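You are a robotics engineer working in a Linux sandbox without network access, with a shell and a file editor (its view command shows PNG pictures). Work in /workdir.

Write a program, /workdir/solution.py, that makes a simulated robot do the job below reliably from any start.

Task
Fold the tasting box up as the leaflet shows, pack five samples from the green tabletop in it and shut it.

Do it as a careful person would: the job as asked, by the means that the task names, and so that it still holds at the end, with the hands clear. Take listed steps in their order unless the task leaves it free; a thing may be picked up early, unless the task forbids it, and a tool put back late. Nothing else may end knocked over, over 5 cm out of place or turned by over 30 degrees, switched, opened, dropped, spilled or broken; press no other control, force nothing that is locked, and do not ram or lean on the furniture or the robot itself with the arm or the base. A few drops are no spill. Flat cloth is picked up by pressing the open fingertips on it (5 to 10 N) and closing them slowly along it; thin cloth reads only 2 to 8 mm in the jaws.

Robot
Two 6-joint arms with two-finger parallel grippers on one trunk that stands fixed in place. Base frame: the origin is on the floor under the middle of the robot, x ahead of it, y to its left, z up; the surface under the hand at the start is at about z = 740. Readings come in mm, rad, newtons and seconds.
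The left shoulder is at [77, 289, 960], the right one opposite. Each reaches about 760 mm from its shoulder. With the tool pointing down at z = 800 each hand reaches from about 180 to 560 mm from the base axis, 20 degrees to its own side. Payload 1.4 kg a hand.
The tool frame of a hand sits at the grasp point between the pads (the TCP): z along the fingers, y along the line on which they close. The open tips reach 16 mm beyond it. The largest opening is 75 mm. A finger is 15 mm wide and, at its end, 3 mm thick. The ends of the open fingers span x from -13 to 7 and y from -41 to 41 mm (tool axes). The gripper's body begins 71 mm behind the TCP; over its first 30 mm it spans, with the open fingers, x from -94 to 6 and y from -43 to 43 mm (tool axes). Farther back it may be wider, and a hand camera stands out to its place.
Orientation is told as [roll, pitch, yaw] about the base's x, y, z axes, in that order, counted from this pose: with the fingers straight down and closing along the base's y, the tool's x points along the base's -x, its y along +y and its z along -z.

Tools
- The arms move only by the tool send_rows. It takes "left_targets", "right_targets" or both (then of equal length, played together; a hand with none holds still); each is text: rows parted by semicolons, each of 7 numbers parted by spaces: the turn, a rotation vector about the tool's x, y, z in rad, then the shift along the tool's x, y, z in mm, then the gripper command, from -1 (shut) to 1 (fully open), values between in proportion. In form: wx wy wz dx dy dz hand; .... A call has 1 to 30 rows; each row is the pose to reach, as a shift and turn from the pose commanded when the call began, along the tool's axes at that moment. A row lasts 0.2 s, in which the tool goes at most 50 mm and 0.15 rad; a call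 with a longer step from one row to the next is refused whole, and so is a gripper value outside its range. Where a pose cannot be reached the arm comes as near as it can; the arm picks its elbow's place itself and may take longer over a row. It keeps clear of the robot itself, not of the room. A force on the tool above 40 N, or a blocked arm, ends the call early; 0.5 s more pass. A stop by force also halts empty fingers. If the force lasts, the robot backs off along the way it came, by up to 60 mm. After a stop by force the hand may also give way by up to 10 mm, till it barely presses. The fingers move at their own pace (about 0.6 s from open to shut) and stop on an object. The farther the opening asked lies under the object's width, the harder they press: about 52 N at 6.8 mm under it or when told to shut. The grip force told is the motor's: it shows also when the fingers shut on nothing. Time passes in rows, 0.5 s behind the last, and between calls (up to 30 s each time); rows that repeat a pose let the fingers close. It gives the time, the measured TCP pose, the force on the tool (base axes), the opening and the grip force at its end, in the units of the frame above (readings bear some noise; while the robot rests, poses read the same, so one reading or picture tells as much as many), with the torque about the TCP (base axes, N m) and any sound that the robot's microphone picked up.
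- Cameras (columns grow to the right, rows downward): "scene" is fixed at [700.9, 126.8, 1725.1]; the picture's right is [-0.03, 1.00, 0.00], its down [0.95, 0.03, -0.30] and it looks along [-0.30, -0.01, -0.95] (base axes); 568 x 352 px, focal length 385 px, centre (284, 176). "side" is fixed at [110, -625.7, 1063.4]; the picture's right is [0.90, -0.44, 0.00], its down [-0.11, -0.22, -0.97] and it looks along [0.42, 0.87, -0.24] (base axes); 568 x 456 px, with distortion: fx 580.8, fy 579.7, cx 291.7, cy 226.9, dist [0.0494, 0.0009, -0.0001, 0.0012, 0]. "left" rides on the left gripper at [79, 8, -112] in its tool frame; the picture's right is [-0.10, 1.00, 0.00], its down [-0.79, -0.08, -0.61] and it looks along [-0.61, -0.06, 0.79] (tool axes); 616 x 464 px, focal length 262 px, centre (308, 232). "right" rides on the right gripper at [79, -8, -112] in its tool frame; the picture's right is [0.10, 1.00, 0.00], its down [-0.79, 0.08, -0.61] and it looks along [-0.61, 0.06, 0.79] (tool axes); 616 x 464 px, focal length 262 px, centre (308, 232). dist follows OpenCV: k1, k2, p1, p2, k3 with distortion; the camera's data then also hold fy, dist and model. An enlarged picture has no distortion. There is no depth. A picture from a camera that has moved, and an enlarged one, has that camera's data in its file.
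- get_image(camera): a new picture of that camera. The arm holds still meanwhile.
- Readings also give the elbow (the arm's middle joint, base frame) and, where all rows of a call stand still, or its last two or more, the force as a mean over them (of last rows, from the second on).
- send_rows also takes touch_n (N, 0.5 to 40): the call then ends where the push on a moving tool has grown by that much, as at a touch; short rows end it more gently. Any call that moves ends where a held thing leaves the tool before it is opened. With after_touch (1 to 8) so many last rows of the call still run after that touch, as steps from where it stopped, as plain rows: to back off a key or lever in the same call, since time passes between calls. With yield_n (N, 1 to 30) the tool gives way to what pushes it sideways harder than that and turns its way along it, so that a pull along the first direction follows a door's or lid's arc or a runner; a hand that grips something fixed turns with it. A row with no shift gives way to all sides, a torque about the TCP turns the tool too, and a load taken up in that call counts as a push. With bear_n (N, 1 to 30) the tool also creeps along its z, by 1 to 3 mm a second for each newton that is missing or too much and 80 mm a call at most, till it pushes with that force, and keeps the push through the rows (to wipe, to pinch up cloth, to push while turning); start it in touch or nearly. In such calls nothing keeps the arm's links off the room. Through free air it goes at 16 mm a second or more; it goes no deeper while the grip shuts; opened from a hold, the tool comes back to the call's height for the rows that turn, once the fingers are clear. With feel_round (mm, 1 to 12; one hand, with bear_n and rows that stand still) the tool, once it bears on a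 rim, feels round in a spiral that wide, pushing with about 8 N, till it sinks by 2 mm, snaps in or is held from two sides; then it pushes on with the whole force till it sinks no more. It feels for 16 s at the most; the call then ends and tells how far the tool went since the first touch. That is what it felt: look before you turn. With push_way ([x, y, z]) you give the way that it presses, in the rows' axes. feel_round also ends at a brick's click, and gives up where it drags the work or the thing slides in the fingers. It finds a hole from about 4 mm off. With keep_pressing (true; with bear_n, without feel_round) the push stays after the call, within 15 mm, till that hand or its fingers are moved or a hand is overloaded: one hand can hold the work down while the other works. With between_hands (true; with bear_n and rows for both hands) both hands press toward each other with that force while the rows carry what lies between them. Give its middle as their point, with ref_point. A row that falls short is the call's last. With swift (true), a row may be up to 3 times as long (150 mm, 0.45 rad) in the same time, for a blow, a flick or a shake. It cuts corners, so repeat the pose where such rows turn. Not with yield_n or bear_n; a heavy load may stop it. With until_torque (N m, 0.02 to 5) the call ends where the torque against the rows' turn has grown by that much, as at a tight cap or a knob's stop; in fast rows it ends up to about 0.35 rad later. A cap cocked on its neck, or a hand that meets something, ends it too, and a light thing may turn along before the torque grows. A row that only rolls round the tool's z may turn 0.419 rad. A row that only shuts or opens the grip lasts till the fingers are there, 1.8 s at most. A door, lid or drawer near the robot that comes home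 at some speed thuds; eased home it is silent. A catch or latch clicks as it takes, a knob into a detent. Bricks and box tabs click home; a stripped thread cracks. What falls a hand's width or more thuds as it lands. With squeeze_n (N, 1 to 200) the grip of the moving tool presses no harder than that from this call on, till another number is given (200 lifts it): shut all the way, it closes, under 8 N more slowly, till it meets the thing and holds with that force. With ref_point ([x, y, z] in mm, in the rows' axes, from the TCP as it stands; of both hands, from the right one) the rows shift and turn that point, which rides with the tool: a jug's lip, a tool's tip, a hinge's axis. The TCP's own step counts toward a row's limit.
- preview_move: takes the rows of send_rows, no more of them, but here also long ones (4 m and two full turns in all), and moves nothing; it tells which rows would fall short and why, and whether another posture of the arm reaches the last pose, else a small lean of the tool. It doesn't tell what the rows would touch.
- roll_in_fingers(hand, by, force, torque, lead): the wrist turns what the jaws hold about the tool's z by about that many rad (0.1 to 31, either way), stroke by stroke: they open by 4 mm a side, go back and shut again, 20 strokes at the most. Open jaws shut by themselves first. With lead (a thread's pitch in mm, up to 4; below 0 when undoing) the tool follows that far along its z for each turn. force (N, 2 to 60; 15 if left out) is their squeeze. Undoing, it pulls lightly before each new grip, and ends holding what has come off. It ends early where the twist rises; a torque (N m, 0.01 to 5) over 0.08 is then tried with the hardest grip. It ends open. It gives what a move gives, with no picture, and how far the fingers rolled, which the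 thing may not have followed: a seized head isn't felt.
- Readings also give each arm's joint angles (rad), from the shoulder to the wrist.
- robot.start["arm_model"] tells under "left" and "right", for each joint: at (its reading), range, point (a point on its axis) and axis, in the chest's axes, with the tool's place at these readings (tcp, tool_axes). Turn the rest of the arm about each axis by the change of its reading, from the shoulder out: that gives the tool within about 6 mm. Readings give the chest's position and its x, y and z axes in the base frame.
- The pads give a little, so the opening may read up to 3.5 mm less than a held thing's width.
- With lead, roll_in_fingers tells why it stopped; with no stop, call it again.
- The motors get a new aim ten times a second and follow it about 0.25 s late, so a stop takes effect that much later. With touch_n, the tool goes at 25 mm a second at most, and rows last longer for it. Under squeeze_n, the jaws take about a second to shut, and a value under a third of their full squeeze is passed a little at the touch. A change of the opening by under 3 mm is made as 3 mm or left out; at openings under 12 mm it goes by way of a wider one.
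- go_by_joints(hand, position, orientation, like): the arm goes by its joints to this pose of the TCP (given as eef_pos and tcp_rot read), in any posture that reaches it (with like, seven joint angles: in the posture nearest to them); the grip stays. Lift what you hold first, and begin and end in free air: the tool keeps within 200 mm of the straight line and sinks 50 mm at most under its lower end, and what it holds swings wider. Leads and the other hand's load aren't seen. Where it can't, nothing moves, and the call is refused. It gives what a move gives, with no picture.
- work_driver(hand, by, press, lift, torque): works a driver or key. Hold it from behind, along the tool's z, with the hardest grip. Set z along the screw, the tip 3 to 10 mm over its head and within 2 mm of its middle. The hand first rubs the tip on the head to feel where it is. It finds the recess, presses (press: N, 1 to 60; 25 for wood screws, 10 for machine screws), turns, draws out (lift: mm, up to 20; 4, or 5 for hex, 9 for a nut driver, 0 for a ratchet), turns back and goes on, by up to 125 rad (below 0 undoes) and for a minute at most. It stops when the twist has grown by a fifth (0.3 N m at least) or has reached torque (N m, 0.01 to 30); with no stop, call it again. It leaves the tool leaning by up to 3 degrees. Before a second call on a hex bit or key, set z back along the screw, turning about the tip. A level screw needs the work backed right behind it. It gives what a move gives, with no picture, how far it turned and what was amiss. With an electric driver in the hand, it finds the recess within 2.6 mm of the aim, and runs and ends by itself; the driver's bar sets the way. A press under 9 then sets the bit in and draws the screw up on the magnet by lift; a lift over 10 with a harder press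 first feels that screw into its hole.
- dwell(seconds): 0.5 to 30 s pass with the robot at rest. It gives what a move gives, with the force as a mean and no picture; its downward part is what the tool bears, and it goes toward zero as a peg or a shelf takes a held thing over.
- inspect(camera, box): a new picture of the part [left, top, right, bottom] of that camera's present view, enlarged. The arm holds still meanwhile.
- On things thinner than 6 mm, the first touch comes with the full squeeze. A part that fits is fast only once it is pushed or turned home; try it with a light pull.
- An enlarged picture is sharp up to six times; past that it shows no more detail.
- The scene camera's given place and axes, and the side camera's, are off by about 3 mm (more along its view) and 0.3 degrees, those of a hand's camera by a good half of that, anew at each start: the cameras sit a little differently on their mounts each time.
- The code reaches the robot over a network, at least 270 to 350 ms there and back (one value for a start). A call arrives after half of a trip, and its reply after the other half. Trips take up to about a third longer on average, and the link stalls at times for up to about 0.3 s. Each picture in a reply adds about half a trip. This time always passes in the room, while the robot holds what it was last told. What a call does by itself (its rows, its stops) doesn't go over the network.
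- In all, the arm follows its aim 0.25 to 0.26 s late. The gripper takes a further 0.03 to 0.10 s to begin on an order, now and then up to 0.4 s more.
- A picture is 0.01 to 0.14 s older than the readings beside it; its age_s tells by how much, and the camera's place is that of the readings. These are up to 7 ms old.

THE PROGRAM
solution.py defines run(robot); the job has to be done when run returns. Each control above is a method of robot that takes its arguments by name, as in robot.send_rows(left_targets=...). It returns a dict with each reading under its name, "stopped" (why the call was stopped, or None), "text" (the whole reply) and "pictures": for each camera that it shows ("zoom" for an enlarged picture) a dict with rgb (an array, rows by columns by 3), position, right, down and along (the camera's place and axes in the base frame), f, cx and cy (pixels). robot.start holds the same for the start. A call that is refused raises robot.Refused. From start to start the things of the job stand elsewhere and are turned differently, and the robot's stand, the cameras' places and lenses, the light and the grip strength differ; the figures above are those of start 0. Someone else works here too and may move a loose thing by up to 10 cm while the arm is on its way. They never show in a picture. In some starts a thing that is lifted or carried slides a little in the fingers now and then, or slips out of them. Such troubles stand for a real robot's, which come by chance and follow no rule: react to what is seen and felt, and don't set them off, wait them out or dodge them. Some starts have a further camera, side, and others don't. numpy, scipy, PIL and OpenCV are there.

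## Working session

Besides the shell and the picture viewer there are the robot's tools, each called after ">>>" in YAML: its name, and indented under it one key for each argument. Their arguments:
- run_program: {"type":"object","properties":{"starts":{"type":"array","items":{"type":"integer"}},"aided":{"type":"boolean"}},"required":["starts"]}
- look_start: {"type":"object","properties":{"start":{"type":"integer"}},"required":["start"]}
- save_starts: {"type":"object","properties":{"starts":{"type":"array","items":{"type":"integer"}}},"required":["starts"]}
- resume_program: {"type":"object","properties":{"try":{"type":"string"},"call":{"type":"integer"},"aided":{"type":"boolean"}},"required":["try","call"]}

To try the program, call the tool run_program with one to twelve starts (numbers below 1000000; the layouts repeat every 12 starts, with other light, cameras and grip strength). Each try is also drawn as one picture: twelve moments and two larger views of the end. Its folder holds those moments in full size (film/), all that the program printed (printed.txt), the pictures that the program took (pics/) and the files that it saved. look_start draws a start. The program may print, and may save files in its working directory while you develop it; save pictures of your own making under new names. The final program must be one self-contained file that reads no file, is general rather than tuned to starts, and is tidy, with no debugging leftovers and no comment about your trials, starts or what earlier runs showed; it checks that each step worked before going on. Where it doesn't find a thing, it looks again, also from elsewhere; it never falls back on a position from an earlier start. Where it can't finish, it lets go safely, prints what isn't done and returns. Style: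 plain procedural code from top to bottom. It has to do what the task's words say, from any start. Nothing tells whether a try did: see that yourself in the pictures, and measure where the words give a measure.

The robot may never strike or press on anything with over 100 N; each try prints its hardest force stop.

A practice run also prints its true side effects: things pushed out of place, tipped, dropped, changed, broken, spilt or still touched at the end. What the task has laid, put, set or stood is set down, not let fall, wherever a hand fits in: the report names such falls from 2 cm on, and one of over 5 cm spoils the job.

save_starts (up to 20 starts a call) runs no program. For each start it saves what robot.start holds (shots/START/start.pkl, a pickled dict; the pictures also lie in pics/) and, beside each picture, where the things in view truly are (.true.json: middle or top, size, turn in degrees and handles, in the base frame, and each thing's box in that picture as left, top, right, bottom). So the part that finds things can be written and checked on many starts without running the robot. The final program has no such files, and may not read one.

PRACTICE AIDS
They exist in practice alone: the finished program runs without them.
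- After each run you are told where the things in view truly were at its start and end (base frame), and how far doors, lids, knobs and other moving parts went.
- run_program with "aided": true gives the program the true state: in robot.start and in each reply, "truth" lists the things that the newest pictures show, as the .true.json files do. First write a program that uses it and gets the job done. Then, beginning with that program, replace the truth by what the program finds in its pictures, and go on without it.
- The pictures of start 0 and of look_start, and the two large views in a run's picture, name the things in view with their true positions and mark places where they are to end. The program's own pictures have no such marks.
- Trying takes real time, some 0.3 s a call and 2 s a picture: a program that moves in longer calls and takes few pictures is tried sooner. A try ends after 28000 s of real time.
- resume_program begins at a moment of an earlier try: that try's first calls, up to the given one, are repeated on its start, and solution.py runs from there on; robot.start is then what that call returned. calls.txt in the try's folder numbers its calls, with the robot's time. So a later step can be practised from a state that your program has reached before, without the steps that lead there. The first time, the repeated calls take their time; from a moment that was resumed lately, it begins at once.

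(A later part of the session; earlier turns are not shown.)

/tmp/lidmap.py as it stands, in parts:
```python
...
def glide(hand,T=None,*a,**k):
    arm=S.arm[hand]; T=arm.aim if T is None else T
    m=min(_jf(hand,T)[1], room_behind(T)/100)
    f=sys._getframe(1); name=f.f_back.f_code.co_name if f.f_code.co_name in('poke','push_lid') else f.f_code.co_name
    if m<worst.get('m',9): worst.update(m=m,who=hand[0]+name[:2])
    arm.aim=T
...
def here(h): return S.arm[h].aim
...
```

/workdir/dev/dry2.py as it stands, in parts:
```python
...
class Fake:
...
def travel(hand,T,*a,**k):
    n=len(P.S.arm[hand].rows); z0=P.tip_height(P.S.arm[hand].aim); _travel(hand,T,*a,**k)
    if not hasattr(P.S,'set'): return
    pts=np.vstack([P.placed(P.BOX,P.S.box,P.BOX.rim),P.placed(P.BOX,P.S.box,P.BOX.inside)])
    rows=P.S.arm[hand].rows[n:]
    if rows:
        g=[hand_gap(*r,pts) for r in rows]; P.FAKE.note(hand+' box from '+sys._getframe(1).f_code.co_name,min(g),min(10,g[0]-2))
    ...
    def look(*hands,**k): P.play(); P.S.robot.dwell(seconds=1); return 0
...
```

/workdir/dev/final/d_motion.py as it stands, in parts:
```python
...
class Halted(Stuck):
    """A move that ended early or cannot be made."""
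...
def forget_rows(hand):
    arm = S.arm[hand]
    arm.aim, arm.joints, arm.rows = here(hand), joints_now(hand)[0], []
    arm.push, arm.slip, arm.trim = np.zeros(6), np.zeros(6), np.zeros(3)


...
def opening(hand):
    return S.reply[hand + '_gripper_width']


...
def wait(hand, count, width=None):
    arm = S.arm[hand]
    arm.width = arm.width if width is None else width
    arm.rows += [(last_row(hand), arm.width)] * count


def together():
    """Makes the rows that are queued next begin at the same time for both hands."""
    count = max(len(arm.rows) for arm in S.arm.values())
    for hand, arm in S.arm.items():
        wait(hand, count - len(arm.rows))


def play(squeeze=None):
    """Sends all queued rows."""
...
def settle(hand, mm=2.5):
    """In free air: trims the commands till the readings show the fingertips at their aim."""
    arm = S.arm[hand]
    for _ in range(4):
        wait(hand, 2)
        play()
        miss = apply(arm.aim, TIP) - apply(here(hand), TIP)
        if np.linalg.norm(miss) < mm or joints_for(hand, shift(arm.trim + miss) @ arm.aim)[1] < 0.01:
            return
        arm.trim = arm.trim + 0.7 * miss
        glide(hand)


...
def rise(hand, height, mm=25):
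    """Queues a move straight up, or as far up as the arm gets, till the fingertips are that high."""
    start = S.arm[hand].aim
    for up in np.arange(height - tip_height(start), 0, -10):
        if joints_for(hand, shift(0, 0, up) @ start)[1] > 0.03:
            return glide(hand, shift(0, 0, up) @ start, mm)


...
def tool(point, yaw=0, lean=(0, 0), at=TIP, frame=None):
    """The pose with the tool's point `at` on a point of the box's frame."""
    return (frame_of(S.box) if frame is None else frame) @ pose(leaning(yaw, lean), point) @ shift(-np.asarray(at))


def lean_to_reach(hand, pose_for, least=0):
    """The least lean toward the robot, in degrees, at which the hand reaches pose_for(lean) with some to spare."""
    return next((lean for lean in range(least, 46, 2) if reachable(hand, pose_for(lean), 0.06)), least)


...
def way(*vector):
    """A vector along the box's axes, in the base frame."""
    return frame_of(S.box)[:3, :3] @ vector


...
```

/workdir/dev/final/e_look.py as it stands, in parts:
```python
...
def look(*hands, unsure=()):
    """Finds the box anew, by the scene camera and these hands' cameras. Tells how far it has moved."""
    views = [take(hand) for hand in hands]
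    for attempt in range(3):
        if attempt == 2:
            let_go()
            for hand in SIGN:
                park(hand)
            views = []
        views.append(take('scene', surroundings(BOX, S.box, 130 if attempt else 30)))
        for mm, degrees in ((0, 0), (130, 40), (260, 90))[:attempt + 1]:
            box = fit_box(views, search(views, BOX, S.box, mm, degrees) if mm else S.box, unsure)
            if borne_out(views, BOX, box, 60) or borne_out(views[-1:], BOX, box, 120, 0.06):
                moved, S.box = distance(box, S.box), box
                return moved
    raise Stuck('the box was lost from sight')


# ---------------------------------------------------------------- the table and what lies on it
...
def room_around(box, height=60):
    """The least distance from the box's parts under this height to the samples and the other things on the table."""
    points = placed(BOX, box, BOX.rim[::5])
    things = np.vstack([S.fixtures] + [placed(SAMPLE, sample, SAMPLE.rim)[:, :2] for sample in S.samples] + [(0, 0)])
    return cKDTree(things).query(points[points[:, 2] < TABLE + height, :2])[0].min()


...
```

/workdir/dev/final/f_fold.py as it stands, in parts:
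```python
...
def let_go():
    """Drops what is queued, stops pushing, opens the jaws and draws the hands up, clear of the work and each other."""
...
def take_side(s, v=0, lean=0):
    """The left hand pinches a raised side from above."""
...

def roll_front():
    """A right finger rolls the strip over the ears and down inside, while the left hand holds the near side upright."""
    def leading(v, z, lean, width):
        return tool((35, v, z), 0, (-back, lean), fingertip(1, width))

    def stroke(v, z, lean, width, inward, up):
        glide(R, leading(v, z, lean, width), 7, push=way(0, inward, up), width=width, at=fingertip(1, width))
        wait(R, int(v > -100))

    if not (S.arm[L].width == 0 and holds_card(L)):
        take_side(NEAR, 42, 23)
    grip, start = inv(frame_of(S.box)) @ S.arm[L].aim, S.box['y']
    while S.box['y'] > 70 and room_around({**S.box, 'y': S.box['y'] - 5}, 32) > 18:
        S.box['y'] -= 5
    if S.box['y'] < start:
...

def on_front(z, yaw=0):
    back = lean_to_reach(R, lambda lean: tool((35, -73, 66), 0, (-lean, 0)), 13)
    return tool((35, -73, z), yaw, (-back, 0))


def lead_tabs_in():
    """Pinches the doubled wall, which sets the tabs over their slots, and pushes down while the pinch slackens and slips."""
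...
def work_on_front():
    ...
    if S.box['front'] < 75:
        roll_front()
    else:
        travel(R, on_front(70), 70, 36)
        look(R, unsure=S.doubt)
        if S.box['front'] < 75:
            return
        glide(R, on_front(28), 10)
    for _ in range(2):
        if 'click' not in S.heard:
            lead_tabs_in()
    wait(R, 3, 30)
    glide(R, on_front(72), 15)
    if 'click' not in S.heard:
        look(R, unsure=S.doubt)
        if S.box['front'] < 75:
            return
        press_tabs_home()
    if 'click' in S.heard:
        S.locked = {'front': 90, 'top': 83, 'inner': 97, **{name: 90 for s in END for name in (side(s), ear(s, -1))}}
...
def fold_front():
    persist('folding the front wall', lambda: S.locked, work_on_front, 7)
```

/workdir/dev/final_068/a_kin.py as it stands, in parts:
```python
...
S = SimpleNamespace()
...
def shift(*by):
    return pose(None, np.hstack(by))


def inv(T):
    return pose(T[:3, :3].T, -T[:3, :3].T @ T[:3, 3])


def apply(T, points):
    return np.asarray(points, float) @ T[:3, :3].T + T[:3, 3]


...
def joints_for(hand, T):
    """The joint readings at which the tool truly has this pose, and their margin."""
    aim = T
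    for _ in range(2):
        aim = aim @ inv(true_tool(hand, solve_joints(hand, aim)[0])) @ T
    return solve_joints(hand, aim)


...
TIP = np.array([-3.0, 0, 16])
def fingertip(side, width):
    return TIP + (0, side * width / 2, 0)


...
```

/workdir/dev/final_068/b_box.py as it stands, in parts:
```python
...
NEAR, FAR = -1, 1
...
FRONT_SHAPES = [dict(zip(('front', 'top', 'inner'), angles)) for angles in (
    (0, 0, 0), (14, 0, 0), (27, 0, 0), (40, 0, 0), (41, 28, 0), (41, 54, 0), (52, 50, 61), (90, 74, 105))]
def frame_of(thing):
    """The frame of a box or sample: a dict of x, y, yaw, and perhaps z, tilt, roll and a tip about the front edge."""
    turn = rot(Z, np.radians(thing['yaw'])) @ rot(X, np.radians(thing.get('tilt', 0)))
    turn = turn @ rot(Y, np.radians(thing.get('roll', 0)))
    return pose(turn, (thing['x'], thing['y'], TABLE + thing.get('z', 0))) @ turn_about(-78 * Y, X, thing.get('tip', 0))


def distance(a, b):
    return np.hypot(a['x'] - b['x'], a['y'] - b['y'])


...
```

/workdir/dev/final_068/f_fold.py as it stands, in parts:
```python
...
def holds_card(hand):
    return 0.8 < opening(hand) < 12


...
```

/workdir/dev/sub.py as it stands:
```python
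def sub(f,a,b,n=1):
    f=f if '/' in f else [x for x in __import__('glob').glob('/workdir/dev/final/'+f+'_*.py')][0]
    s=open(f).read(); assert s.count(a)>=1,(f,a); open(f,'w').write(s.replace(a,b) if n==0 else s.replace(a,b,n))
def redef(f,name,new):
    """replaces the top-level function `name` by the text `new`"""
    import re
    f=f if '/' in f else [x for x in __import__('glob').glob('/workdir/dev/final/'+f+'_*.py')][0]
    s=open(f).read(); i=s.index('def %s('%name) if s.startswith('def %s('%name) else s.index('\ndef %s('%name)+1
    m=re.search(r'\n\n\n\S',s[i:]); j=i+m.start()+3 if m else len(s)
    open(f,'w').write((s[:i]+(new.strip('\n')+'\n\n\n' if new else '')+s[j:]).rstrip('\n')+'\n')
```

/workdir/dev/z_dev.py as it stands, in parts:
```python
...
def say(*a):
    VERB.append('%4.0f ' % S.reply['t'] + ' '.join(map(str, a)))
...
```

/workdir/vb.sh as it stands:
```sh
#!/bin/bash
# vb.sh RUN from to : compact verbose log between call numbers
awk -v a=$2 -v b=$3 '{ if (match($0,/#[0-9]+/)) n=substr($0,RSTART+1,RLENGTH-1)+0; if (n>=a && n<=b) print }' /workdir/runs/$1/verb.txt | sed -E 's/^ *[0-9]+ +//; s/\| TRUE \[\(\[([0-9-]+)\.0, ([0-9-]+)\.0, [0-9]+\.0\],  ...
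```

```bash
cd /workdir; cat dev/final/g_lid.py; cat f.sh; cat d12.sh
```

```text
# ---------------------------------------------------------------- steps 6 and 7: back wall, wings, tuck flap
# The right hand holds the tray by its front wall and turns and tips it, so that the left hand gets at the lid.

def pointing(point, along, backs):
    """A tool at this point, its fingers pointing `along` and their broad backs turned toward `backs`."""
    z = np.array(along) / np.linalg.norm(along)
    y = np.cross(backs, z) / np.linalg.norm(np.cross(backs, z))
    return pose(np.c_[np.cross(y, z), y, z], point)


TRAY_GRIP = tool((-42, -73, 14), 0, (-33, 0), frame=np.eye(4))
PINCHES = {'far wing': pointing((120, 243, 0), (-0.2, -1, 0), X), 'near wing': pointing((-121, 243, 0), (0.1, -1, 0), -X),
           'flap': pointing((45, 297, 0), (0.3, -1, 0), X)}
STAND_OFF = shift(0, 0, -42)
TRUNK_X = 165
PACKING_PLACE = (420, 80, 0)


def pinch_on(name, box, **angles):
    return panel_frames({**box, **angles})[name] @ PINCHES[name]


def box_top():
    return placed(BOX, S.box, BOX.rim)[:, 2].max() - TABLE


def hold_tray():
    """The right hand pinches the doubled front wall from above."""
    travel(R, shift(0, 0, 60) @ frame_of(S.box) @ TRAY_GRIP, 75, 36)
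    if look(R) > 15:
        raise Halted('the box has moved')
    glide(R, shift(0, 0, 60) @ frame_of(S.box) @ TRAY_GRIP)
    settle(R)
    glide(R, frame_of(S.box) @ TRAY_GRIP, 10)
    wait(R, 1)
    pinch(R)
    S.grip = TRAY_GRIP


def tip_tray(degrees):
    for S.box['tip'] in np.linspace(S.box['tip'], degrees, 2 + int(abs(degrees - S.box['tip']) / 8))[1:].tolist():
        glide(R, frame_of(S.box) @ S.grip, 10, 0.06)


def release_tray():
    tip_tray(0)
    S.grip = None
    wait(R, 2)
    wait(R, 3, 36)
    rise(R, 78, 20)


def look_at_tray(*hands, unsure=()):
    """Checks that the tray is still held, and notes how it lies in the fingers."""
    play()
    if not holds_card(R):
        S.grip, S.box['tip'] = None, 0
        raise Halted('the tray has slipped out of the fingers')
    look(*hands, unsure=unsure)
    if S.grip is None:
        raise Halted('the tray had to be put down')
    S.grip = inv(frame_of(S.box)) @ S.arm[R].aim


def in_reach(poses, spare=0):
    return all(reachable(hand, T, 0.02 + spare / 100) for hand in poses for T in poses[hand])


def bring_tray(handiest, tip, poses):
    """Takes the tray to a place at which, tipped, it lets each hand take its poses(box), and tips it."""
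    def suits(box, spare):
        tipped = {**box, 'tip': tip}
        return in_reach({R: [frame_of(b) @ TRAY_GRIP for b in (box, tipped)]}, spare) and in_reach(poses(tipped), spare)

    for _ in range(3):
        if S.grip is None:
            park(L, box_top() + 25)
            play()
            hold_tray()
        tip_tray(0)
        goal = S.box if suits(S.box, 2) else best_place(suits, handiest)
        level = next(box for box in ({**goal, 'yaw': goal['yaw'] - less} for less in range(0, 180, 5))
                     if placed(BOX, box, BOX.rim)[:, 0].min() > TRUNK_X)
        for box in (S.box, route(level), level, {**level, 'tip': tip}, {**goal, 'tip': tip}):
            glide(R, shift(0, 0, 3) @ frame_of(box) @ S.grip, 10, 0.055)
        S.box = {**goal, 'tip': tip}
        glide(R, frame_of(S.box) @ S.grip, rows=2)
        look_at_tray()
        if suits({**S.box, 'tip': 0}, -1):
            return
    raise Halted('the tray did not get to its place')


def take_panel(name):
    """The left hand comes up to the panel from its free end and pinches it; to the near wing it crosses the lowered lid."""
    tip, ready = S.box['tip'], pinch_on(name, S.box) @ STAND_OFF
    if name == 'near wing':
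        ready = shift(25 * panel_frames(S.box)['lid'][:3, 2]) @ ready
        tip_tray(max(0, tip - 17))
        together()
    travel(L, ready, box_top() + 20, 62)
    together()
    tip_tray(tip)
    look_at_tray(L)
    glide(L, pinch_on(name, S.box) @ STAND_OFF, 15)
    settle(L)
    glide(L, pinch_on(name, S.box), 12)
    wait(L, 1)
    pinch(L)


def leave_panel(width):
    wait(L, 1)
    wait(L, 3, width)
    glide(L, S.arm[L].aim @ STAND_OFF, 15)
    wait(L, 1)
    together()
    tip_tray(0)
    together()
    park(L, box_top() + 25)
    look_at_tray(unsure=S.doubt)


def raise_back():
    """The left hand holds the lid up by a wing while the tray is let down, and then bends the back wall upright."""
    def poses(box):
        raised = [pinch_on('far wing', box, tip=0, back=back, lid=lid) for back, lid in ((54, 0), (104, -10))]
        return {L: raised + [pinch_on('far wing', box) @ STAND_OFF]}

    def bend(tip, back, lid, force):
        S.box.update(tip=tip, back=back, lid=lid)
        frame, left, right = panel_frames(S.box)['lid'], pinch_on('far wing', S.box), frame_of(S.box) @ S.grip
        hinge, push = apply(frame, LID_V * Y), force * frame[:3, 2]
        glide(L, left, 50, 0.15, wrench(left, push, hinge), rows=5)
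        glide(R, right, 50, 0.15, wrench(right, -push, hinge) + np.r_[-6 * Z * (tip == 0 < force), 0, 0, 0], rows=5)
        together()

    S.doubt, bent = ('back', 'lid'), S.box['back'] + S.box['lid']
    tip = max(0, 40 - bent)
    bring_tray((420, 120, 55), tip, poses)
    take_panel('far wing')
    for stage in ((30, 12, 0, 1.3), (20, 26, 0, 2), (10, 40, 0, 2.6), (0, 54, 0, 3.2), (0, 70, 0, 5), (0, 82, 0, 6),
                  (0, 94, -4, 7), (0, 104, -10, 8)):
        if stage[1] > bent:
            bend(*stage)
    dwell(6)
    for stage in ((0, 75, 5, 0), (0, 55, 5, 0), (10, 41, 2, 0)):
        bend(*stage)
    leave_panel(62)


def raise_back_wall():
    for hand in SIGN:
        park(hand)
    find_samples(5)
    persist('raising the back wall', lambda: S.box['back'] > 30, raise_back)


def fold_panel(name, top, rest, seconds, slope, handiest):
    """Pinches a wing or the flap and turns it about its crease to `top`, from where it springs back to `rest`."""
    def poses(box):
        turned = [pinch_on(name, box, **{name: angle}) for angle in (S.box[name], rest, top / 2, top)]
        return {L: turned + [T @ STAND_OFF for T in turned[:2]]}

    S.doubt = (name,)
    bring_tray(handiest, np.clip(slope - S.box['back'] - S.box['lid'], 0, 40), poses)
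    take_panel(name)
    for angle in np.linspace(S.box[name], top, 13)[1:]:
        glide(L, pinch_on(name, S.box, **{name: angle}), rad=0.12)
    wait(L, 3)
    dwell(seconds)
    S.set[name] = holds_card(L)
    for S.box[name] in np.linspace(top, rest, 6)[1:].tolist():
        glide(L, pinch_on(name, S.box), rad=0.14)
    leave_panel(30)


def fold_wings_and_flap():
    for name, least, *how in (('far wing', 76, 155, 88, 8, 56, (425, 115, 60)), ('near wing', 76, 155, 88, 8, 70, (425, 115, 60)),
                              ('flap', 35, 102, 49, 0.5, 0, PACKING_PLACE)):
        persist(f'folding the {name}', lambda: S.set.get(name) and S.box[name] > least, lambda: fold_panel(name, *how))
    release_tray()
#!/bin/bash
# f.sh [extra files]: final pieces + dev wrapper + extras -> solution.py ; f.sh final -> the final program alone
cd /workdir; { for f in dev/final/[a-z]_*.py; do cat $f; echo; echo; done
if [ "$1" != final ]; then cat dev/z_dev.py; echo; for f in "$@"; do cat dev/$f.py; echo; done; fi; } | python3 -c "import sys;print(sys.stdin.read().rstrip())" > solution.py; python3 -m py_compile solution.py
#!/bin/bash
# dry run on several starts (default all 12), two at a time
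cd /workdir; a=(${@:-0 1 2 3 4 5 6 7 8 9 10 11}); h=$(( (${#a[@]}+1)/2 )); : > /tmp/d2
V=1 python3 dev/dry2.py ${a[@]:0:$h} > /tmp/d1 2>&1 &
[ ${#a[@]} -gt 1 ] && V=1 python3 dev/dry2.py ${a[@]:$h} > /tmp/d2 2>&1; wait
cat /tmp/d1 /tmp/d2 | grep -v "^ *[0-9]* *#\|====\|blank x\|samples \[\|table edge\|place.*fs=" | grep -v "~~~\|^$\|^  File\|^    " | cut -c1-300 | awk '!s[$0]++' | head -36
```

```bash
cd /workdir; cp -r dev/final dev/final_070; cat > /tmp/ed1.py <<'EOF'
exec(open('/workdir/dev/sub.py').read())
sub('e', """                moved, S.box = distance(box, S.box), box
                return moved
""", """                moved, S.box = distance(box, S.box), box
                if hands and attempt == 2:
                    raise Halted('the hands had to be taken out of the view')
                return moved
""")
sub('d', """        if joints_for(hand, shift(0, 0, up) @ start)[1] > 0.03:
""", """        if joints_for(hand, shift(S.arm[hand].trim + up * Z) @ start)[1] > 0.03:
""")
redef('f', 'roll_front', '''
def on_front(z, yaw=0, v=-73, lean=0, at=TIP):
    """The right hand at the front wall, over the far tab."""
    back = lean_to_reach(R, lambda back: tool((35, -68, 60), 0, (-back, 0)), 13)
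    return tool((35, v, z), yaw, (-back, lean), at)


def stroke(finger, v, z, lean, width, inward=0, up=0):
    """Moves the leading (1) or trailing (-1) right fingertip across the front wall, with a force."""
    at = fingertip(finger, width)
    glide(R, on_front(z, 0, v, lean, at), 7, push=way(0, inward, up), width=width, at=at)
    wait(R, int(v > -100))


def roll_front():
    """A right finger rolls the strip over the ears and down inside, while the left hand holds the near side upright.

    A strip that has been rolled before and has sprung back is first stood up by the trailing finger."""
    if not (S.arm[L].width == 0 and holds_card(L)):
        take_side(NEAR, 42, 23)
    grip, start = inv(frame_of(S.box)) @ S.arm[L].aim, S.box['y']
    while S.box['y'] > 70 and room_around({**S.box, **FRONT_SHAPES[3], 'y': S.box['y'] - 5}, 32) > 18:
        S.box['y'] -= 5
    if S.box['y'] < start:
        glide(L, shift(0, 0, 3) @ S.arm[L].aim, rows=2)
        glide(L, shift(0, 0, 3) @ frame_of(S.box) @ grip, 12)
    glide(L, frame_of(S.box) @ grip, push=-15 * Z, rows=3)
    travel(R, tool((35, -190, 66), 0, (-13, -32), fingertip(1, 16)), 80, 16)
    together()
    look(R, unsure=S.doubt)
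    if S.box['inner'] < 30:
        for stage in ((-185, 58, -32, 16), (-158, 56, -32, 16), (-135, 68, -30, 34, 1, 1), (-108, 80, -28, 56, 1.5, 0.5),
                      (-82, 86, -25, 56, 3), (-62, 84, -22, 56, 3, -2), (-47, 74, -16, 56, 2, -5), (-40, 60, -8, 60, 0, -7)):
            stroke(1, *stage)
        presses = [(-40, 42, -3, 60, -1, -force) for force in (9, 15, 20, 24)]
    else:
        for stage in ((-140, 62, -36, 75), (-126, 31, -36, 75), (-81, 38, -36, 75, 6), (-81, 36, -36, 46, 6), (-81, 36, -18, 41, 6, -2)):
            stroke(-1, *stage)
        presses = [(-42, 38, -3, 39, 4, -force) for force in (5, 10, 15, 20, 24)]
    for press in presses:
        stroke(1, *press)
        play()
        if apply(inv(frame_of(S.box)) @ here(R), fingertip(1, opening(R)))[2] < 42:
            return
    raise Halted('the inner wall does not go down')


def undeterred(action):
    """After a stop, takes the action up again without letting go, as long as the right jaws keep the wall from springing back."""
    for _ in range(3):
        try:
            return action()
        except Halted as why:
            _, v, z = apply(inv(frame_of(S.box)) @ here(R), TIP)
            if not (holds_card(L) and -88 < v < -56 and z < 48):
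                raise
            print(f'folding the front wall: {why}; going on')
            forget_rows(R)
            glide(L, push=-15 * Z, rows=3)
    action()


def clasp_front():
    """The right jaws close round the front wall and the inner one."""
    for stage in ((-45, 30, 0, 46, 0, -9), (-51, 20, 0, 35, 0, -7), (-56, 14, 0, 27, 0, -5)):
        if stage[3] < opening(R):
            stroke(1, *stage)
    glide(R, on_front(16), 3, width=0)
    wait(R, 4)
    play(200)
''')
s = open('/workdir/dev/final/f_fold.py').read()
old = '''def on_front(z, yaw=0):
    back = lean_to_reach(R, lambda lean: tool((35, -73, 66), 0, (-lean, 0)), 13)
    return tool((35, -73, z), yaw, (-back, 0))


'''
assert old in s
open('/workdir/dev/final/f_fold.py', 'w').write(s.replace(old, ''))
sub('f', """        roll_front()
    else:
""", """        roll_front()
        undeterred(clasp_front)
        if not 6 < opening(R) < 14:
            raise Halted('the inner wall was missed')
        S.box.update(FRONT_SHAPES[-1])
    else:
""")
sub('f', """    for _ in range(2):
        if 'click' not in S.heard:
            lead_tabs_in()
""", """    for _ in range(4):
        if 'click' not in S.heard:
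            undeterred(lead_tabs_in)
""")
sub('f', "work_on_front, 7)", "work_on_front, 12)")
EOF
python3 /tmp/ed1.py; cat dev/fin.py; cat dev/x.py | head -60; cat dev/dry2.py
```

```text
# loads the final program's pieces into the caller's namespace, plus offline helpers
import glob,pickle,json,sys,time
for f in sorted(glob.glob('/workdir/dev/final/[a-z]_*.py')): exec(compile(open(f).read(),f,'exec'))
exec(open('/workdir/dev/tools.py').read())
np.set_printoptions(precision=2,suppress=True,linewidth=200)
def shot(n):
    s=pickle.load(open(f'/workdir/shots/{n}/start.pkl','rb'))
    tr=[x for f in glob.glob(f'/workdir/shots/{n}/pics/*.true.json') for x in (lambda j:j if isinstance(j,list) else j.get('things',j))(json.load(open(f)))]
    b=[x for x in tr if x['name']=='tasting box'][0]
    return s,dict(x=b['centre'][0],y=b['centre'][1],yaw=b['yaw']),sorted({(*x['centre'][:2],x['yaw']) for x in tr if x['name']=='sample'})
def draw(rgb,view,shape,thing,k=1):
    I=cv2.resize(rgb,None,fx=k,fy=k,interpolation=cv2.INTER_CUBIC)
    for p in outline_points(view,shape,thing)[1]: cv2.circle(I,tuple(int(round(((c+.5)*k-.5)*8)) for c in p),6,(0,0,255),-1,cv2.LINE_AA,3)
    for p in find_edges(view,shape,thing,3)[2]: cv2.circle(I,tuple(int(round(((c+.5)*k-.5)*8)) for c in p),5,(255,0,0),-1,cv2.LINE_AA,3)
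    return I
def classes(v): return (np.dstack([v.card,v.green+v.card*.8,v.wood]).clip(0,1)*255).astype(np.uint8)
def runlog(name): return pickle.load(open(glob.glob(f'/workdir/runs/{name}*/log.pkl')[0],'rb'))
def view_of(e):
    d=e['view']; rgb=cv2.imdecode(d['png'],1); v=make_view(dict(d['pic'],rgb=rgb),d['cast']); v.camera=d['camera']
    c=np.unpackbits(d['clear'])[:v.card.size].reshape(v.card.shape)
    for im in (v.card,v.green,v.wood,v.clear): im*=c
    v.rgb=rgb; return v
def shown(v,shape=None,thing=None):
    I=v.rgb.copy(); I[cv2.morphologyEx(v.clear.astype(np.uint8),cv2.MORPH_GRADIENT,np.ones((2,2)))>0]=(255,0,255)
    return draw(I,v,shape,thing) if shape else I
def start_view(n,cam='scene'):
    s,b,sm=shot(n); begin(SimpleNamespace(start=s)); note_lenses(s['pictures'])
    v=make_view(s['pictures'][cam],S.lens[cam].cast); v.rgb=s['pictures'][cam]['rgb']
    blank_out(v,[p for h in SIGN for p in robot_parts(h,h==cam)],7)
    return v,dict(dict.fromkeys(CREASES,0.0),**b,tip=0),sm
# experiment: staged drops, to practise the recovery
_put_in, _count = put_in, [0]
def put_in(z, overhang):
    _count[0] += 1
    seed = int(abs(sum(S.robot.start['left_eef_pos']) + S.robot.start['t']) * 10); rng = np.random.default_rng(seed + _count[0])
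    S.__dict__.setdefault('staged', [])
    k = len(S.packed)
    if k not in (1, 3, 4) or k in S.staged or int(abs(sum(S.robot.start['right_eef_pos'])) * 10) % 2: return _put_in(z, overhang)
    S.staged.append(k); mode = {1: 2, 3: seed % 3, 4: (1, 2, 3, 4, 5)[seed % 5]}[k]
    u = 54 - 29 * k; rise(R, 94); B = frame_of(S.box)
    if mode == 0: T = tool((u + rng.uniform(-10, 25), rng.uniform(-20, 10), 94), 90 + rng.uniform(-20, 20), (-5, -22))
    if mode == 1: T = tool((u + 20, -88, 94), 90 + rng.uniform(-30, 30), (-5, -22))
    if mode == 2: T = tool((u, -68 + rng.uniform(-5, 15), 94), 90 + rng.uniform(-15, 15), (-5, -22))
    if mode in (3, 5): T = tool((u + 45, 0, 94), 90, (-5, -22))
    if mode == 4:
        T = next((P for P in (tool((a, -290, 66), 90, (-b, 66)) for b in (0, 15, 30) for a in (0, -50, 40)) if reachable(R, P) and room_around({**S.box, 'y': S.box['y'] - 110}) > 0 and within_table(P[:2, 3]) > 30
                  and cKDTree(S.fixtures).query(P[:2, 3])[0] > 60), tool((u, 0, 94), 90, (-5, -22)))
    if not reachable(R, T): print('skipped', mode); return _put_in(z, overhang)
    travel(R, T, 110 if mode == 4 else 94); wait(R, 2); play()
    wait(R, 4, 40); rise(R, 120); wait(R, 3, 0); play(); print('STAGED', mode, end=' '); say('STAGED', mode, truth())
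    return False
# dry run: perfect arms, pictures drawn from what the program expects. usage: dry2.py START [START..]
import sys,os,pickle,json,glob,importlib,numpy as np,cv2,time
sys.path.insert(0,'/workdir');sys.path.insert(0,'/workdir/dev');os.makedirs('/tmp/dry',exist_ok=True);os.chdir('/tmp/dry')
import solution as P, shape
from scipy.spatial.transform import Rotation as Rot
EDGE=[290,240,190,340,190,340,290,190,240,290,340,190];FOOT=[660,630,575,745,570,735,655,565,612,650,710,590]
P.DRY=True; P.USUAL_ERRORS[:]=0; P.FRICTION[:]=0; P.STIFFNESS[:]*=float(os.environ.get('K',1000))
class Fake:
    class Refused(Exception): pass
    def __init__(s,n):
        s.start=pickle.load(open(f'/workdir/shots/{n}/start.pkl','rb'));s.T={h:P.read_pose(s.start,h) for h in P.SIGN};s.t=0;s.n=0;s.np=0;s.w={h:75 for h in P.SIGN};s.k=n%12
        tr=[x for f in glob.glob(f'/workdir/shots/{n}/pics/*.true.json') for x in (lambda j:j if isinstance(j,list) else j.get('things',j))(json.load(open(f)))]
        b=[x for x in tr if x['name']=='tasting box'][0]; s.box=dict(x=b['centre'][0],y=b['centre'][1],yaw=b['yaw'])
        s.samples=[dict(x=x,y=y,yaw=w+90) for x,y,w in sorted({(*x['centre'][:2],x['yaw']) for x in tr if x['name']=='sample'})]
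        s.mount={h:P.inv(s.T[h])@P.camera_pose(s.start['pictures'][h]) for h in P.SIGN}; s.held=None; s.worst={}; s.sq=200
    def reply(s,**k):
        r=dict(s.start,pictures={});r['t']=s.t;s.n+=1
        for h in P.SIGN:
            r[h+'_gripper_width']=s.w[h] if s.w[h]>1 else 24.0 if h=='right' and s.held else 60.0 if h=='left' and s.sq==14 else getattr(P,'W0',2.6); r[h+'_grasp_force']=20
            r[h+'_eef_pos']=s.T[h][:3,3].tolist();r[h+'_tcp_rot']=Rot.from_matrix(s.T[h][:3,:3]@P.DOWN).as_euler('xyz').tolist()
        return {**r,**k}
    def note(s,what,v,lim):
        if v<lim:
            key=(getattr(P,'STEP','?'),what); s.worst[key]=min(s.worst.get(key,(999,0)),(round(v),s.n))
    def send_rows(s,**k):
        R={h:[np.array(x.split(),float) for x in k[h+'_targets'].split(';')] for h in P.SIGN if h+'_targets' in k}
        prev=dict(s.T); s.sq=k.get('squeeze_n',s.sq)
        for i in range(len(list(R.values())[0])):
            T={h:s.T[h]@P.from_vector(R[h][i]) if h in R else s.T[h] for h in P.SIGN}
            for h in R:
                s.w[h]=(R[h][i][6]+1)*37.5; D=P.inv(prev[h])@T[h]
                assert np.linalg.norm(D[:3,3])<=50 and np.linalg.norm(P.turn_vector(D))<=.15,'step'
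                pts=P.apply(T[h],np.vstack(P.hand_parts(s.w[h])))
                s.note(h+' trunk',P.room_behind(T[h]),1); s.note(h+' joints',100*P.solve_joints(h,T[h])[1],0)
                s.note(h+' leaflet',(FOOT[s.k]+0.3*(pts[:,2]-740)-pts[:,0])[pts[:,1]>-60].min(initial=99),10)
                if h=='right':
                    tip=P.apply(T[h],P.TIP)
                    if 'pack' in P.STEP and s.w[h]<1 and s.sq==200 and not s.held:
                        for x in s.samples:
                            if tip[2]<768 and np.hypot(x['x']-tip[0],x['y']-tip[1])<15: x.update(x=tip[0],y=tip[1])
                    elif s.held and s.w[h]>26: s.held.update(x=tip[0],y=tip[1]); s.held=None
                    elif s.held: s.held.update(x=tip[0],y=tip[1])
                    elif s.w[h]<1 and tip[2]<760 and 'pack' in P.STEP: s.held=next((x for x in s.samples if np.hypot(x['x']-tip[0],x['y']-tip[1])<25),None)
            prev=T
            if i%2==0 or i==len(R[h])-1:
                d,zb,zf=shape.clearance(T,s.w); s.note('hands',d,48 if 'wing' in P.STEP else 22); s.note('body height',min(zb.values()),12)
        s.T=T; s.t+=.2*len(R[h])+.85
        return s.reply(**({'heard':'click, click'} if k.get('squeeze_n')==24 else {}))
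    def go_by_joints(s,hand,position,orientation,**k):
        s.T[hand]=P.pose(Rot.from_euler('xyz',orientation).as_matrix()@P.DOWN,position);return s.reply()
    def dwell(s,seconds): s.t+=seconds; return s.reply()
    def get_image(s,camera,box=None):
        p=dict(s.start['pictures'][camera]); H,W=p['rgb'].shape[:2]; s.np+=1; s.t+=.5
        if camera in P.SIGN:
            C=s.T[camera]@s.mount[camera]; p.update(position=C[:3,3],right=C[:3,0],down=C[:3,1],along=C[:3,2])
        if box:
            z=W/(box[2]-box[0]); p.update(f=p['f']*z,cx=(p['cx']-box[0])*z,cy=(p['cy']-box[1])*z)
        v=P.SimpleNamespace(camera=P.camera_pose(p),f=p['f'],centre=np.array([p['cx'],p['cy']])-.5,card=np.zeros((H,W)))
        px=np.stack(np.meshgrid(np.arange(W),np.arange(H)),-1).reshape(-1,2); g=P.on_plane(v,px,0).reshape(H,W,3)
        I=np.zeros((H,W,3))+(150,105,85); I[(g[...,0]>EDGE[s.k])&(g[...,0]<900)&(g[...,1]<400)&(g[...,1]>-600)]=(130,165,130)
        I[(g[...,0]>FOOT[s.k])&(g[...,0]<900)&(g[...,1]<350)&(g[...,1]>-60)]=(220,220,220)
        def paint(sh,th,c):
            m=cv2.resize(P.silhouette(v,sh,th).astype(np.float32),(W,H),interpolation=cv2.INTER_AREA)[...,None]; I[:]=I*(1-m)+m*c
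        for x in s.samples: paint(P.SAMPLE,x,(110,30,30))
        paint(P.BOX,getattr(P.S,'box',s.box),(195,165,120))
        for x in s.samples:
            if hasattr(P.S,'box') and P.distance(x,P.S.box)<90: paint(P.SAMPLE,x,(110,30,30))
        p['rgb']=(I*np.exp([P.S.lens[camera].cast[0],0,-P.S.lens[camera].cast[1]])).clip(0,255).astype(np.uint8)
        return s.reply(pictures={'zoom' if box else camera:p})
    def inspect(s,camera,box): return s.get_image(camera,box)
    def __getattr__(s,n): return lambda **k:s.reply()
from scipy.spatial import ConvexHull
def hand_gap(T,w,pts):
    p=P.apply(P.inv(T),pts); best=999
    for part in P.hand_parts(w):
        e=ConvexHull(part).equations; best=min(best,(p@e[:,:3].T+e[:,3]).max(1).min())
    return best
_travel=P.travel
def travel(hand,T,*a,**k):
    n=len(P.S.arm[hand].rows); z0=P.tip_height(P.S.arm[hand].aim); _travel(hand,T,*a,**k)
    if not hasattr(P.S,'set'): return
    pts=np.vstack([P.placed(P.BOX,P.S.box,P.BOX.rim),P.placed(P.BOX,P.S.box,P.BOX.inside)])
    rows=P.S.arm[hand].rows[n:]
    if rows:
        g=[hand_gap(*r,pts) for r in rows]; P.FAKE.note(hand+' box from '+sys._getframe(1).f_code.co_name,min(g),min(10,g[0]-2))
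P.travel=travel
if not os.environ.get('LOOK'):
    def look(*hands,**k): P.play(); P.S.robot.dwell(seconds=1); return 0
    P.look=look; P.look_at_sample=lambda s:None
for n in sys.argv[1:]:
    vars(P.S).clear(); P.LOG.clear(); P.VERB.clear(); P.SNAP.clear()
    f=Fake(int(n)); P.FAKE=f; t=time.time(); P.run(f); print('== start',n,'time %.0f calls %d pics %d cpu %.0f'%(f.t,f.n,f.np,time.time()-t),f.worst)
    if os.environ.get('V'): print('\n'.join(P.VERB))
```

```bash
cd /workdir; sed -i "s/else getattr(P,'W0',2.6)/else 8.4 if h=='right' and P.STEP=='fold_front' else getattr(P,'W0',2.6)/" dev/dry2.py
cat > dev/y.py <<'EOF'
# experiment: the rolled wall is let go of a few times, to practise taking it up again
_lead, _n = lead_tabs_in, [0]
def lead_tabs_in():
    _n[0] += 1
    if _n[0] <= 3:
        let_go(); say('STAGED let go'); raise Halted('staged')
    return _lead()
LAST = 'raise_back_wall'
EOF
./f.sh y; time ./d12.sh 3 7; grep -E "roll_front|clasp|lead_|UNREACH" /tmp/d1 | cut -c1-150 | head -30
```

```text
folding the front wall: staged; looking again
reached raise_back_wall rs#4 tei#91 ff#127 rbw#162 wall 15
== start 3 time 445 calls 162 pics 3 cpu 15 {}
   5 place x=425 y=210 yaw=16 room 29
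 404 STAGED let go
 417 STAGED let go
 425 STAGED let go
reached raise_back_wall rs#4 tei#87 ff#118 rbw#152 wall 14
== start 7 time 422 calls 152 pics 3 cpu 14 {('turn_ears_in', 'right leaflet'): (6, 89)}
 379 STAGED let go
 393 STAGED let go
 401 STAGED let go
 385   #135 roll_front l[-97  42  15] e[0 0 0] F[0 0 0] w2.6 N20 r[  35 -197   62] e[0 0 0] F[0 0 0] w16.0 N20 
 394   #138 roll_front r[ 35 -70  40] e[0 0 0] F[0 0 0] w60.0 N20 
 398   #139 clasp_front r[ 35 -73  16] e[0 0 0] F[0 0 0] w8.4 N20 
 434   #158 lead_tabs_in r[ 35 -73  28] e[0 0 0] F[0 0 0] w8.4 N20 
 437   #159 lead_tabs_in r[ 35 -73  18] e[0 0 0] F[0 0 0] w8.4 N20 
 438   #160 lead_tabs_in r[ 35 -73  18] e[0 0 0] F[0 0 0] w8.4 N20 
real	0m16.497s
user	0m28.701s
sys	0m1.041s
```

>>> resume_program:
  try: "070_start223"
  call: 234

```text
start 223: the program ran to its end; ended at 721 s after 44 calls; force stops 1, the hardest at 40 N; side effects: none; picture: runs/071_start223/film.png
truly, at the start (base frame, mm): tasting box middle [348.0, 45.0, 741.0], turned -21.0 degrees; sample middle [540.0, -226.0, 751.0], turned -100.0 degrees; tasting box inside top [349.0, 47.0, 743.0], turned -21.0 degrees; sample middle [423.0, -194.0, 751.0], turned -61.0 degrees; sample middle [256.0, -227.0, 751.0], turned -97.0 degrees; sample middle [516.0, -102.0, 751.0], turned -88.0 degrees; sample middle [323.0, -228.0, 751.0], turned -91.0 degrees; tasting box left side middle [234.0, 88.0, 741.0], turned to -0.0 degrees (shut 90.0, open 0.0); tasting box back wall middle [384.0, 141.0, 741.0], turned to 0.0 degrees (shut 90.0, open 0.0); tasting box front wall middle [312.0, -51.0, 741.0], turned to -0.0 degrees (shut 90.0, open 0.0); tasting box left back ear middle [270.0, 183.0, 741.0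], turned to 0.0 degrees (shut 90.0, open 0.0); tasting box left front ear middle [198.0, -8.0, 741.0], turned to -0.0 degrees (shut 90.0, open 0.0); tasting box wall top middle [302.0, -78.0, 741.0], turned to 0.0 degrees (shut 90.0, open 0.0); tasting box inner wall middle [292.0, -104.0, 741.0], turned to 0.0 degrees (shut 90.0, open 0.0); tasting box right front ear middle [426.0, -94.0, 741.0], turned to -0.0 degrees (shut 90.0, open 0.0); tasting box right side middle [462.0, 2.0, 741.0], turned to -0.0 degrees (shut 90.0, open 0.0)
truly, at the end (base frame, mm): tasting box middle [411.0, 66.0, 742.0], turned 2.0 degrees; sample middle [540.0, -226.0, 751.0], turned -100.0 degrees; tasting box inside top [411.0, 68.0, 743.0], turned 2.0 degrees; sample middle [423.0, -194.0, 751.0], turned -61.0 degrees; sample middle [256.0, -227.0, 751.0], turned -97.0 degrees; sample middle [516.0, -102.0, 751.0], turned -88.0 degrees; sample middle [323.0, -228.0, 751.0], turned -91.0 degrees; tasting box wall top middle [413.0, -7.0, 793.0], turned to 79.2 degrees (shut 90.0, open 0.0); tasting box front wall middle [413.0, -11.0, 767.0], turned to 89.5 degrees (shut 90.0, open 0.0); tasting box inner wall middle [413.0, -4.0, 769.0], turned to 99.9 degrees (shut 90.0, open 0.0); tasting box right front ear middle [481.0, -5.0, 768.0], turned to 89.6 degrees (shut 90.0, open 0.0); tasting box left front ear middle [346.0, -9.0, 768.0], turned to 89.6 degrees (shut 90.0, open 0.0); tasting box left back ear middle [341.0, 139.0, 768.0], turned to 86.9 degrees (shut 90.0, open 0.0); tasting box left side middle [314.0, 63.0, 767.0], turned to 88.8 degrees (shut 90.0, open 0.0); tasting box right side middle [508.0, 69.0, 767.0], turned to 88.8 degrees (shut 90.0, open 0.0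); tasting box back wall middle [408.0, 168.0, 742.0], turned to -0.1 degrees (shut 90.0, open 0.0)
truly, parts that move: tasting box left side turns from 90 (shut) to 0 (open) degrees: -0 at the start, -0 to 134.6 on the way, 88.8 at the end; tasting box back wall turns from 90 (shut) to 0 (open) degrees: 0 at the start, -0.1 to 0.7 on the way, -0.1 at the end; tasting box front wall turns from 90 (shut) to 0 (open) degrees: -0 at the start, -2 to 90.4 on the way, 89.5 at the end; tasting box left back ear turns from 90 (shut) to 0 (open) degrees: 0 at the start, -1.4 to 147.7 on the way, 86.9 at the end; tasting box left front ear turns from 90 (shut) to 0 (open) degrees: -0 at the start, -0.8 to 146.4 on the way, 89.6 at the end; tasting box wall top turns from 90 (shut) to 0 (open) degrees: 0 at the start, -0.2 to 96.3 on the way, 79.2 at the end; tasting box inner wall turns from 90 (shut) to 0 (open) degrees: 0 at the start, -0.1 to 110.3 on the way, 99.9 at the end; tasting box right front ear turns from 90 (shut) to 0 (open) degrees: -0 at the start, -2.9 to 140.5 on the way, 89.6 at the end
restored 070_start223 fold_front
folding the front wall: staged; looking again
folding the front wall: staged; looking again
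folding the front wall: staged; looking again
reached raise_back_wall ff#234 rbw#278 wall 249
```

```bash
cd /workdir; W=170 ./vb.sh 071_start223 244 300
```

```text
#244 come_to_rest l[-100 47 21] e[6 2 6] F[-2 6 22] w2 N60 r[35 -199 63] e[0 -2 2] F[1 0 3] w16.5 N0 
#246 look r moved 8: front=41 inner=1 ns=82 nfe=81 nbe=80 fs=80 ffe=85 fbe=82 x=406 y=63 yaw=1 
#248 roll_front r[33 -77 35] e[-3 -7 -5] F[-6 -5 8] w60.3 N0 
#249 clasp_front r[31 -73 12] e[-4 0 -4] F[8 7 -2] w8.4 N60 
#250 let_go r[28 -72 108] e[3 1 -2] F[0 0 -2] w30.4 N0 
#251 let_go l[-93 59 111] e[8 -2 1] F[0 -2 -3] w24 N0 
STAGED let go
#252 let_go r[17 -73 153] e[2 0 -1] F[0 -1 -2] w52.4 N0 
#253 let_go l[-96 77 151] e[5 -3 0] F[-2 0 -4] w46 N0 
#254 look moved 3: front=92 top=74 inner=105 ns=83 nfe=87 nbe=80 fs=93 ffe=84 fbe=83 x=408 y=62 yaw=2 
#255 come_to_rest r[31 -74 68] e[-4 -1 -2] F[0 1 3] w36.3 N0 
#257 look r moved 1: front=91 top=74 inner=105 ns=81 nfe=87 nbe=80 fs=93 ffe=87 fbe=84 x=408 y=62 yaw=2 
#258 let_go r[23 -73 112] e[2 2 0] F[0 -2 -3] w58.3 N0 
#259 let_go l[-96 96 192] e[6 -2 -1] F[-1 -1 -4] w68 N0 
STAGED let go
#260 let_go r[13 -73 155] e[1 1 -1] F[1 -2 -3] w75 N0 
#261 look moved 1: front=91 top=74 inner=105 ns=78 nfe=86 nbe=80 fs=92 ffe=87 fbe=85 x=408 y=62 yaw=2 
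#262 come_to_rest r[36 -75 70] e[1 -2 0] F[0 1 3] w36.1 N0 
#264 look r moved 0: front=91 top=74 inner=105 ns=78 nfe=87 nbe=79 fs=92 ffe=86 fbe=86 x=408 y=63 yaw=2 
#265 let_go r[25 -76 113] e[0 0 -1] F[0 -2 -4] w58.1 N0 
STAGED let go
#266 let_go r[16 -72 156] e[2 4 -2] F[0 -1 -3] w75 N0 
#267 look moved 0: front=91 top=74 inner=105 ns=78 nfe=86 nbe=79 fs=93 ffe=87 fbe=86 x=408 y=62 yaw=2 
#268 come_to_rest r[35 -73 69] e[0 0 -1] F[1 1 2] w36.1 N0 
#270 look r moved 1: front=89 top=74 inner=105 ns=78 nfe=87 nbe=79 fs=92 ffe=86 fbe=86 x=408 y=63 yaw=2 
#271 lead_tabs_in r[35 -74 25] e[0 -1 -3] F[-2 -1 3] w8.4 N60 
#272 lead_tabs_in r[30 -74 19] e[-5 -1 1] F[1 0 25] w8.8 N32 
#273 lead_tabs_in r[30 -74 19] e[-5 -1 1] F[2 2 24] w8.8 N25 
#274 send_rows {'heard': 'click, click'}
#274 lead_tabs_in r[30 -74 18] e[-5 -1 0] F[2 1 24] w9 N20 
#275 come_to_rest l[-97 97 195] e[5 -1 2] F[0 0 -2] w29.9 N0 r[31 -171 108] e[1 -1 -2] F[7 2 0] w30.1 N0 
#278 look l r moved 2: front=90 top=83 inner=97 ns=90 nfe=90 nbe=79 fs=90 ffe=90 fbe=87 x=407 y=62 yaw=2 
==== #278 raise_back_wall
```

```bash
cd /workdir; cat > dev/y.py <<'EOF'
# experiment: the rolled wall is let go of a few times, to practise taking it up again
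_roll, _n = roll_front, [0]
def roll_front():
    _roll()
    _n[0] += 1
    if _n[0] <= 4:
        say('STAGED let go'); raise Halted('staged')
LAST = 'raise_back_wall'
EOF
./f.sh y
```

```text
(no output)
```

>>> resume_program:
  try: "070_start223"
  call: 234

```text
start 223: the program ran to its end; ended at 1196 s after 241 calls; force stops 0; side effects: none; picture: runs/072_start223/film.png
truly, at the start (base frame, mm): tasting box middle [348.0, 45.0, 741.0], turned -21.0 degrees; sample middle [540.0, -226.0, 751.0], turned -100.0 degrees; tasting box inside top [349.0, 47.0, 743.0], turned -21.0 degrees; sample middle [423.0, -194.0, 751.0], turned -61.0 degrees; sample middle [256.0, -227.0, 751.0], turned -97.0 degrees; sample middle [516.0, -102.0, 751.0], turned -88.0 degrees; sample middle [323.0, -228.0, 751.0], turned -91.0 degrees; tasting box left side middle [234.0, 88.0, 741.0], turned to -0.0 degrees (shut 90.0, open 0.0); tasting box back wall middle [384.0, 141.0, 741.0], turned to 0.0 degrees (shut 90.0, open 0.0); tasting box front wall middle [312.0, -51.0, 741.0], turned to -0.0 degrees (shut 90.0, open 0.0); tasting box left back ear middle [270.0, 183.0, 741.0], turned to 0.0 degrees (shut 90.0, open 0.0); tasting box left front ear middle [198.0, -8.0, 741.0], turned to -0.0 degrees (shut 90.0, open 0.0); tasting box wall top middle [302.0, -78.0, 741.0], turned to 0.0 degrees (shut 90.0, open 0.0); tasting box inner wall middle [292.0, -104.0, 741.0], turned to 0.0 degrees (shut 90.0, open 0.0); tasting box right front ear middle [426.0, -94.0, 741.0], turned to -0.0 degrees (shut 90.0, open 0.0); tasting box right side middle [462.0, 2.0, 741.0], turned to -0.0 degrees (shut 90.0, open 0.0)
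truly, at the end (base frame, mm): tasting box middle [429.0, 64.0, 741.0], turned 3.0 degrees; sample middle [540.0, -226.0, 751.0], turned -100.0 degrees; tasting box inside top [429.0, 66.0, 743.0], turned 3.0 degrees; sample middle [423.0, -194.0, 751.0], turned -61.0 degrees; sample middle [256.0, -227.0, 751.0], turned -97.0 degrees; sample middle [516.0, -102.0, 751.0], turned -88.0 degrees; sample middle [323.0, -228.0, 751.0], turned -91.0 degrees; tasting box inner wall middle [434.0, -22.0, 799.0], turned to 73.0 degrees (shut 90.0, open 0.0); tasting box wall top middle [435.0, -44.0, 785.0], turned to 30.8 degrees (shut 90.0, open 0.0); tasting box left back ear middle [352.0, 137.0, 771.0], turned to 82.1 degrees (shut 90.0, open 0.0); tasting box front wall middle [434.0, -28.0, 762.0], turned to 51.8 degrees (shut 90.0, open 0.0); tasting box right front ear middle [505.0, -10.0, 771.0], turned to 80.4 degrees (shut 90.0, open 0.0); tasting box left side middle [329.0, 59.0, 767.0], turned to 80.2 degrees (shut 90.0, open 0.0); tasting box left front ear middle [361.0, -17.0, 772.0], turned to 81.9 degrees (shut 90.0, open 0.0); tasting box right side middle [530.0, 70.0, 767.0], turned to 81.0 degrees (shut 90.0, open 0.0); tasting box back wall middle [424.0, 166.0, 742.0], turned to 0.2 degrees (shut 90.0, open 0.0)
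truly, parts that move: tasting box left side turns from 90 (shut) to 0 (open) degrees: -0 at the start, -0 to 91.8 on the way, 80.2 at the end; tasting box back wall turns from 90 (shut) to 0 (open) degrees: 0 at the start, -0.1 to 0.6 on the way, 0.2 at the end; tasting box front wall turns from 90 (shut) to 0 (open) degrees: -0 at the start, -0.2 to 91.4 on the way, 51.8 at the end; tasting box left back ear turns from 90 (shut) to 0 (open) degrees: 0 at the start, 0 to 87 on the way, 82.1 at the end; tasting box left front ear turns from 90 (shut) to 0 (open) degrees: -0 at the start, -0 to 111.7 on the way, 81.9 at the end; tasting box wall top turns from 90 (shut) to 0 (open) degrees: 0 at the start, -2.6 to 96.9 on the way, 30.8 at the end; tasting box inner wall turns from 90 (shut) to 0 (open) degrees: 0 at the start, 0 to 122.1 on the way, 73 at the end; tasting box right front ear turns from 90 (shut) to 0 (open) degrees: -0 at the start, -0 to 117.1 on the way, 80.4 at the end
restored 071_start223 fold_front
folding the front wall: staged; looking again
folding the front wall: staged; looking again
folding the front wall: staged; looking again
folding the front wall: staged; looking again
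folding the front wall: the inner wall was missed; looking again
folding the front wall: the inner wall was missed; looking again
STUCK in fold_front folding the front wall ff#234
```

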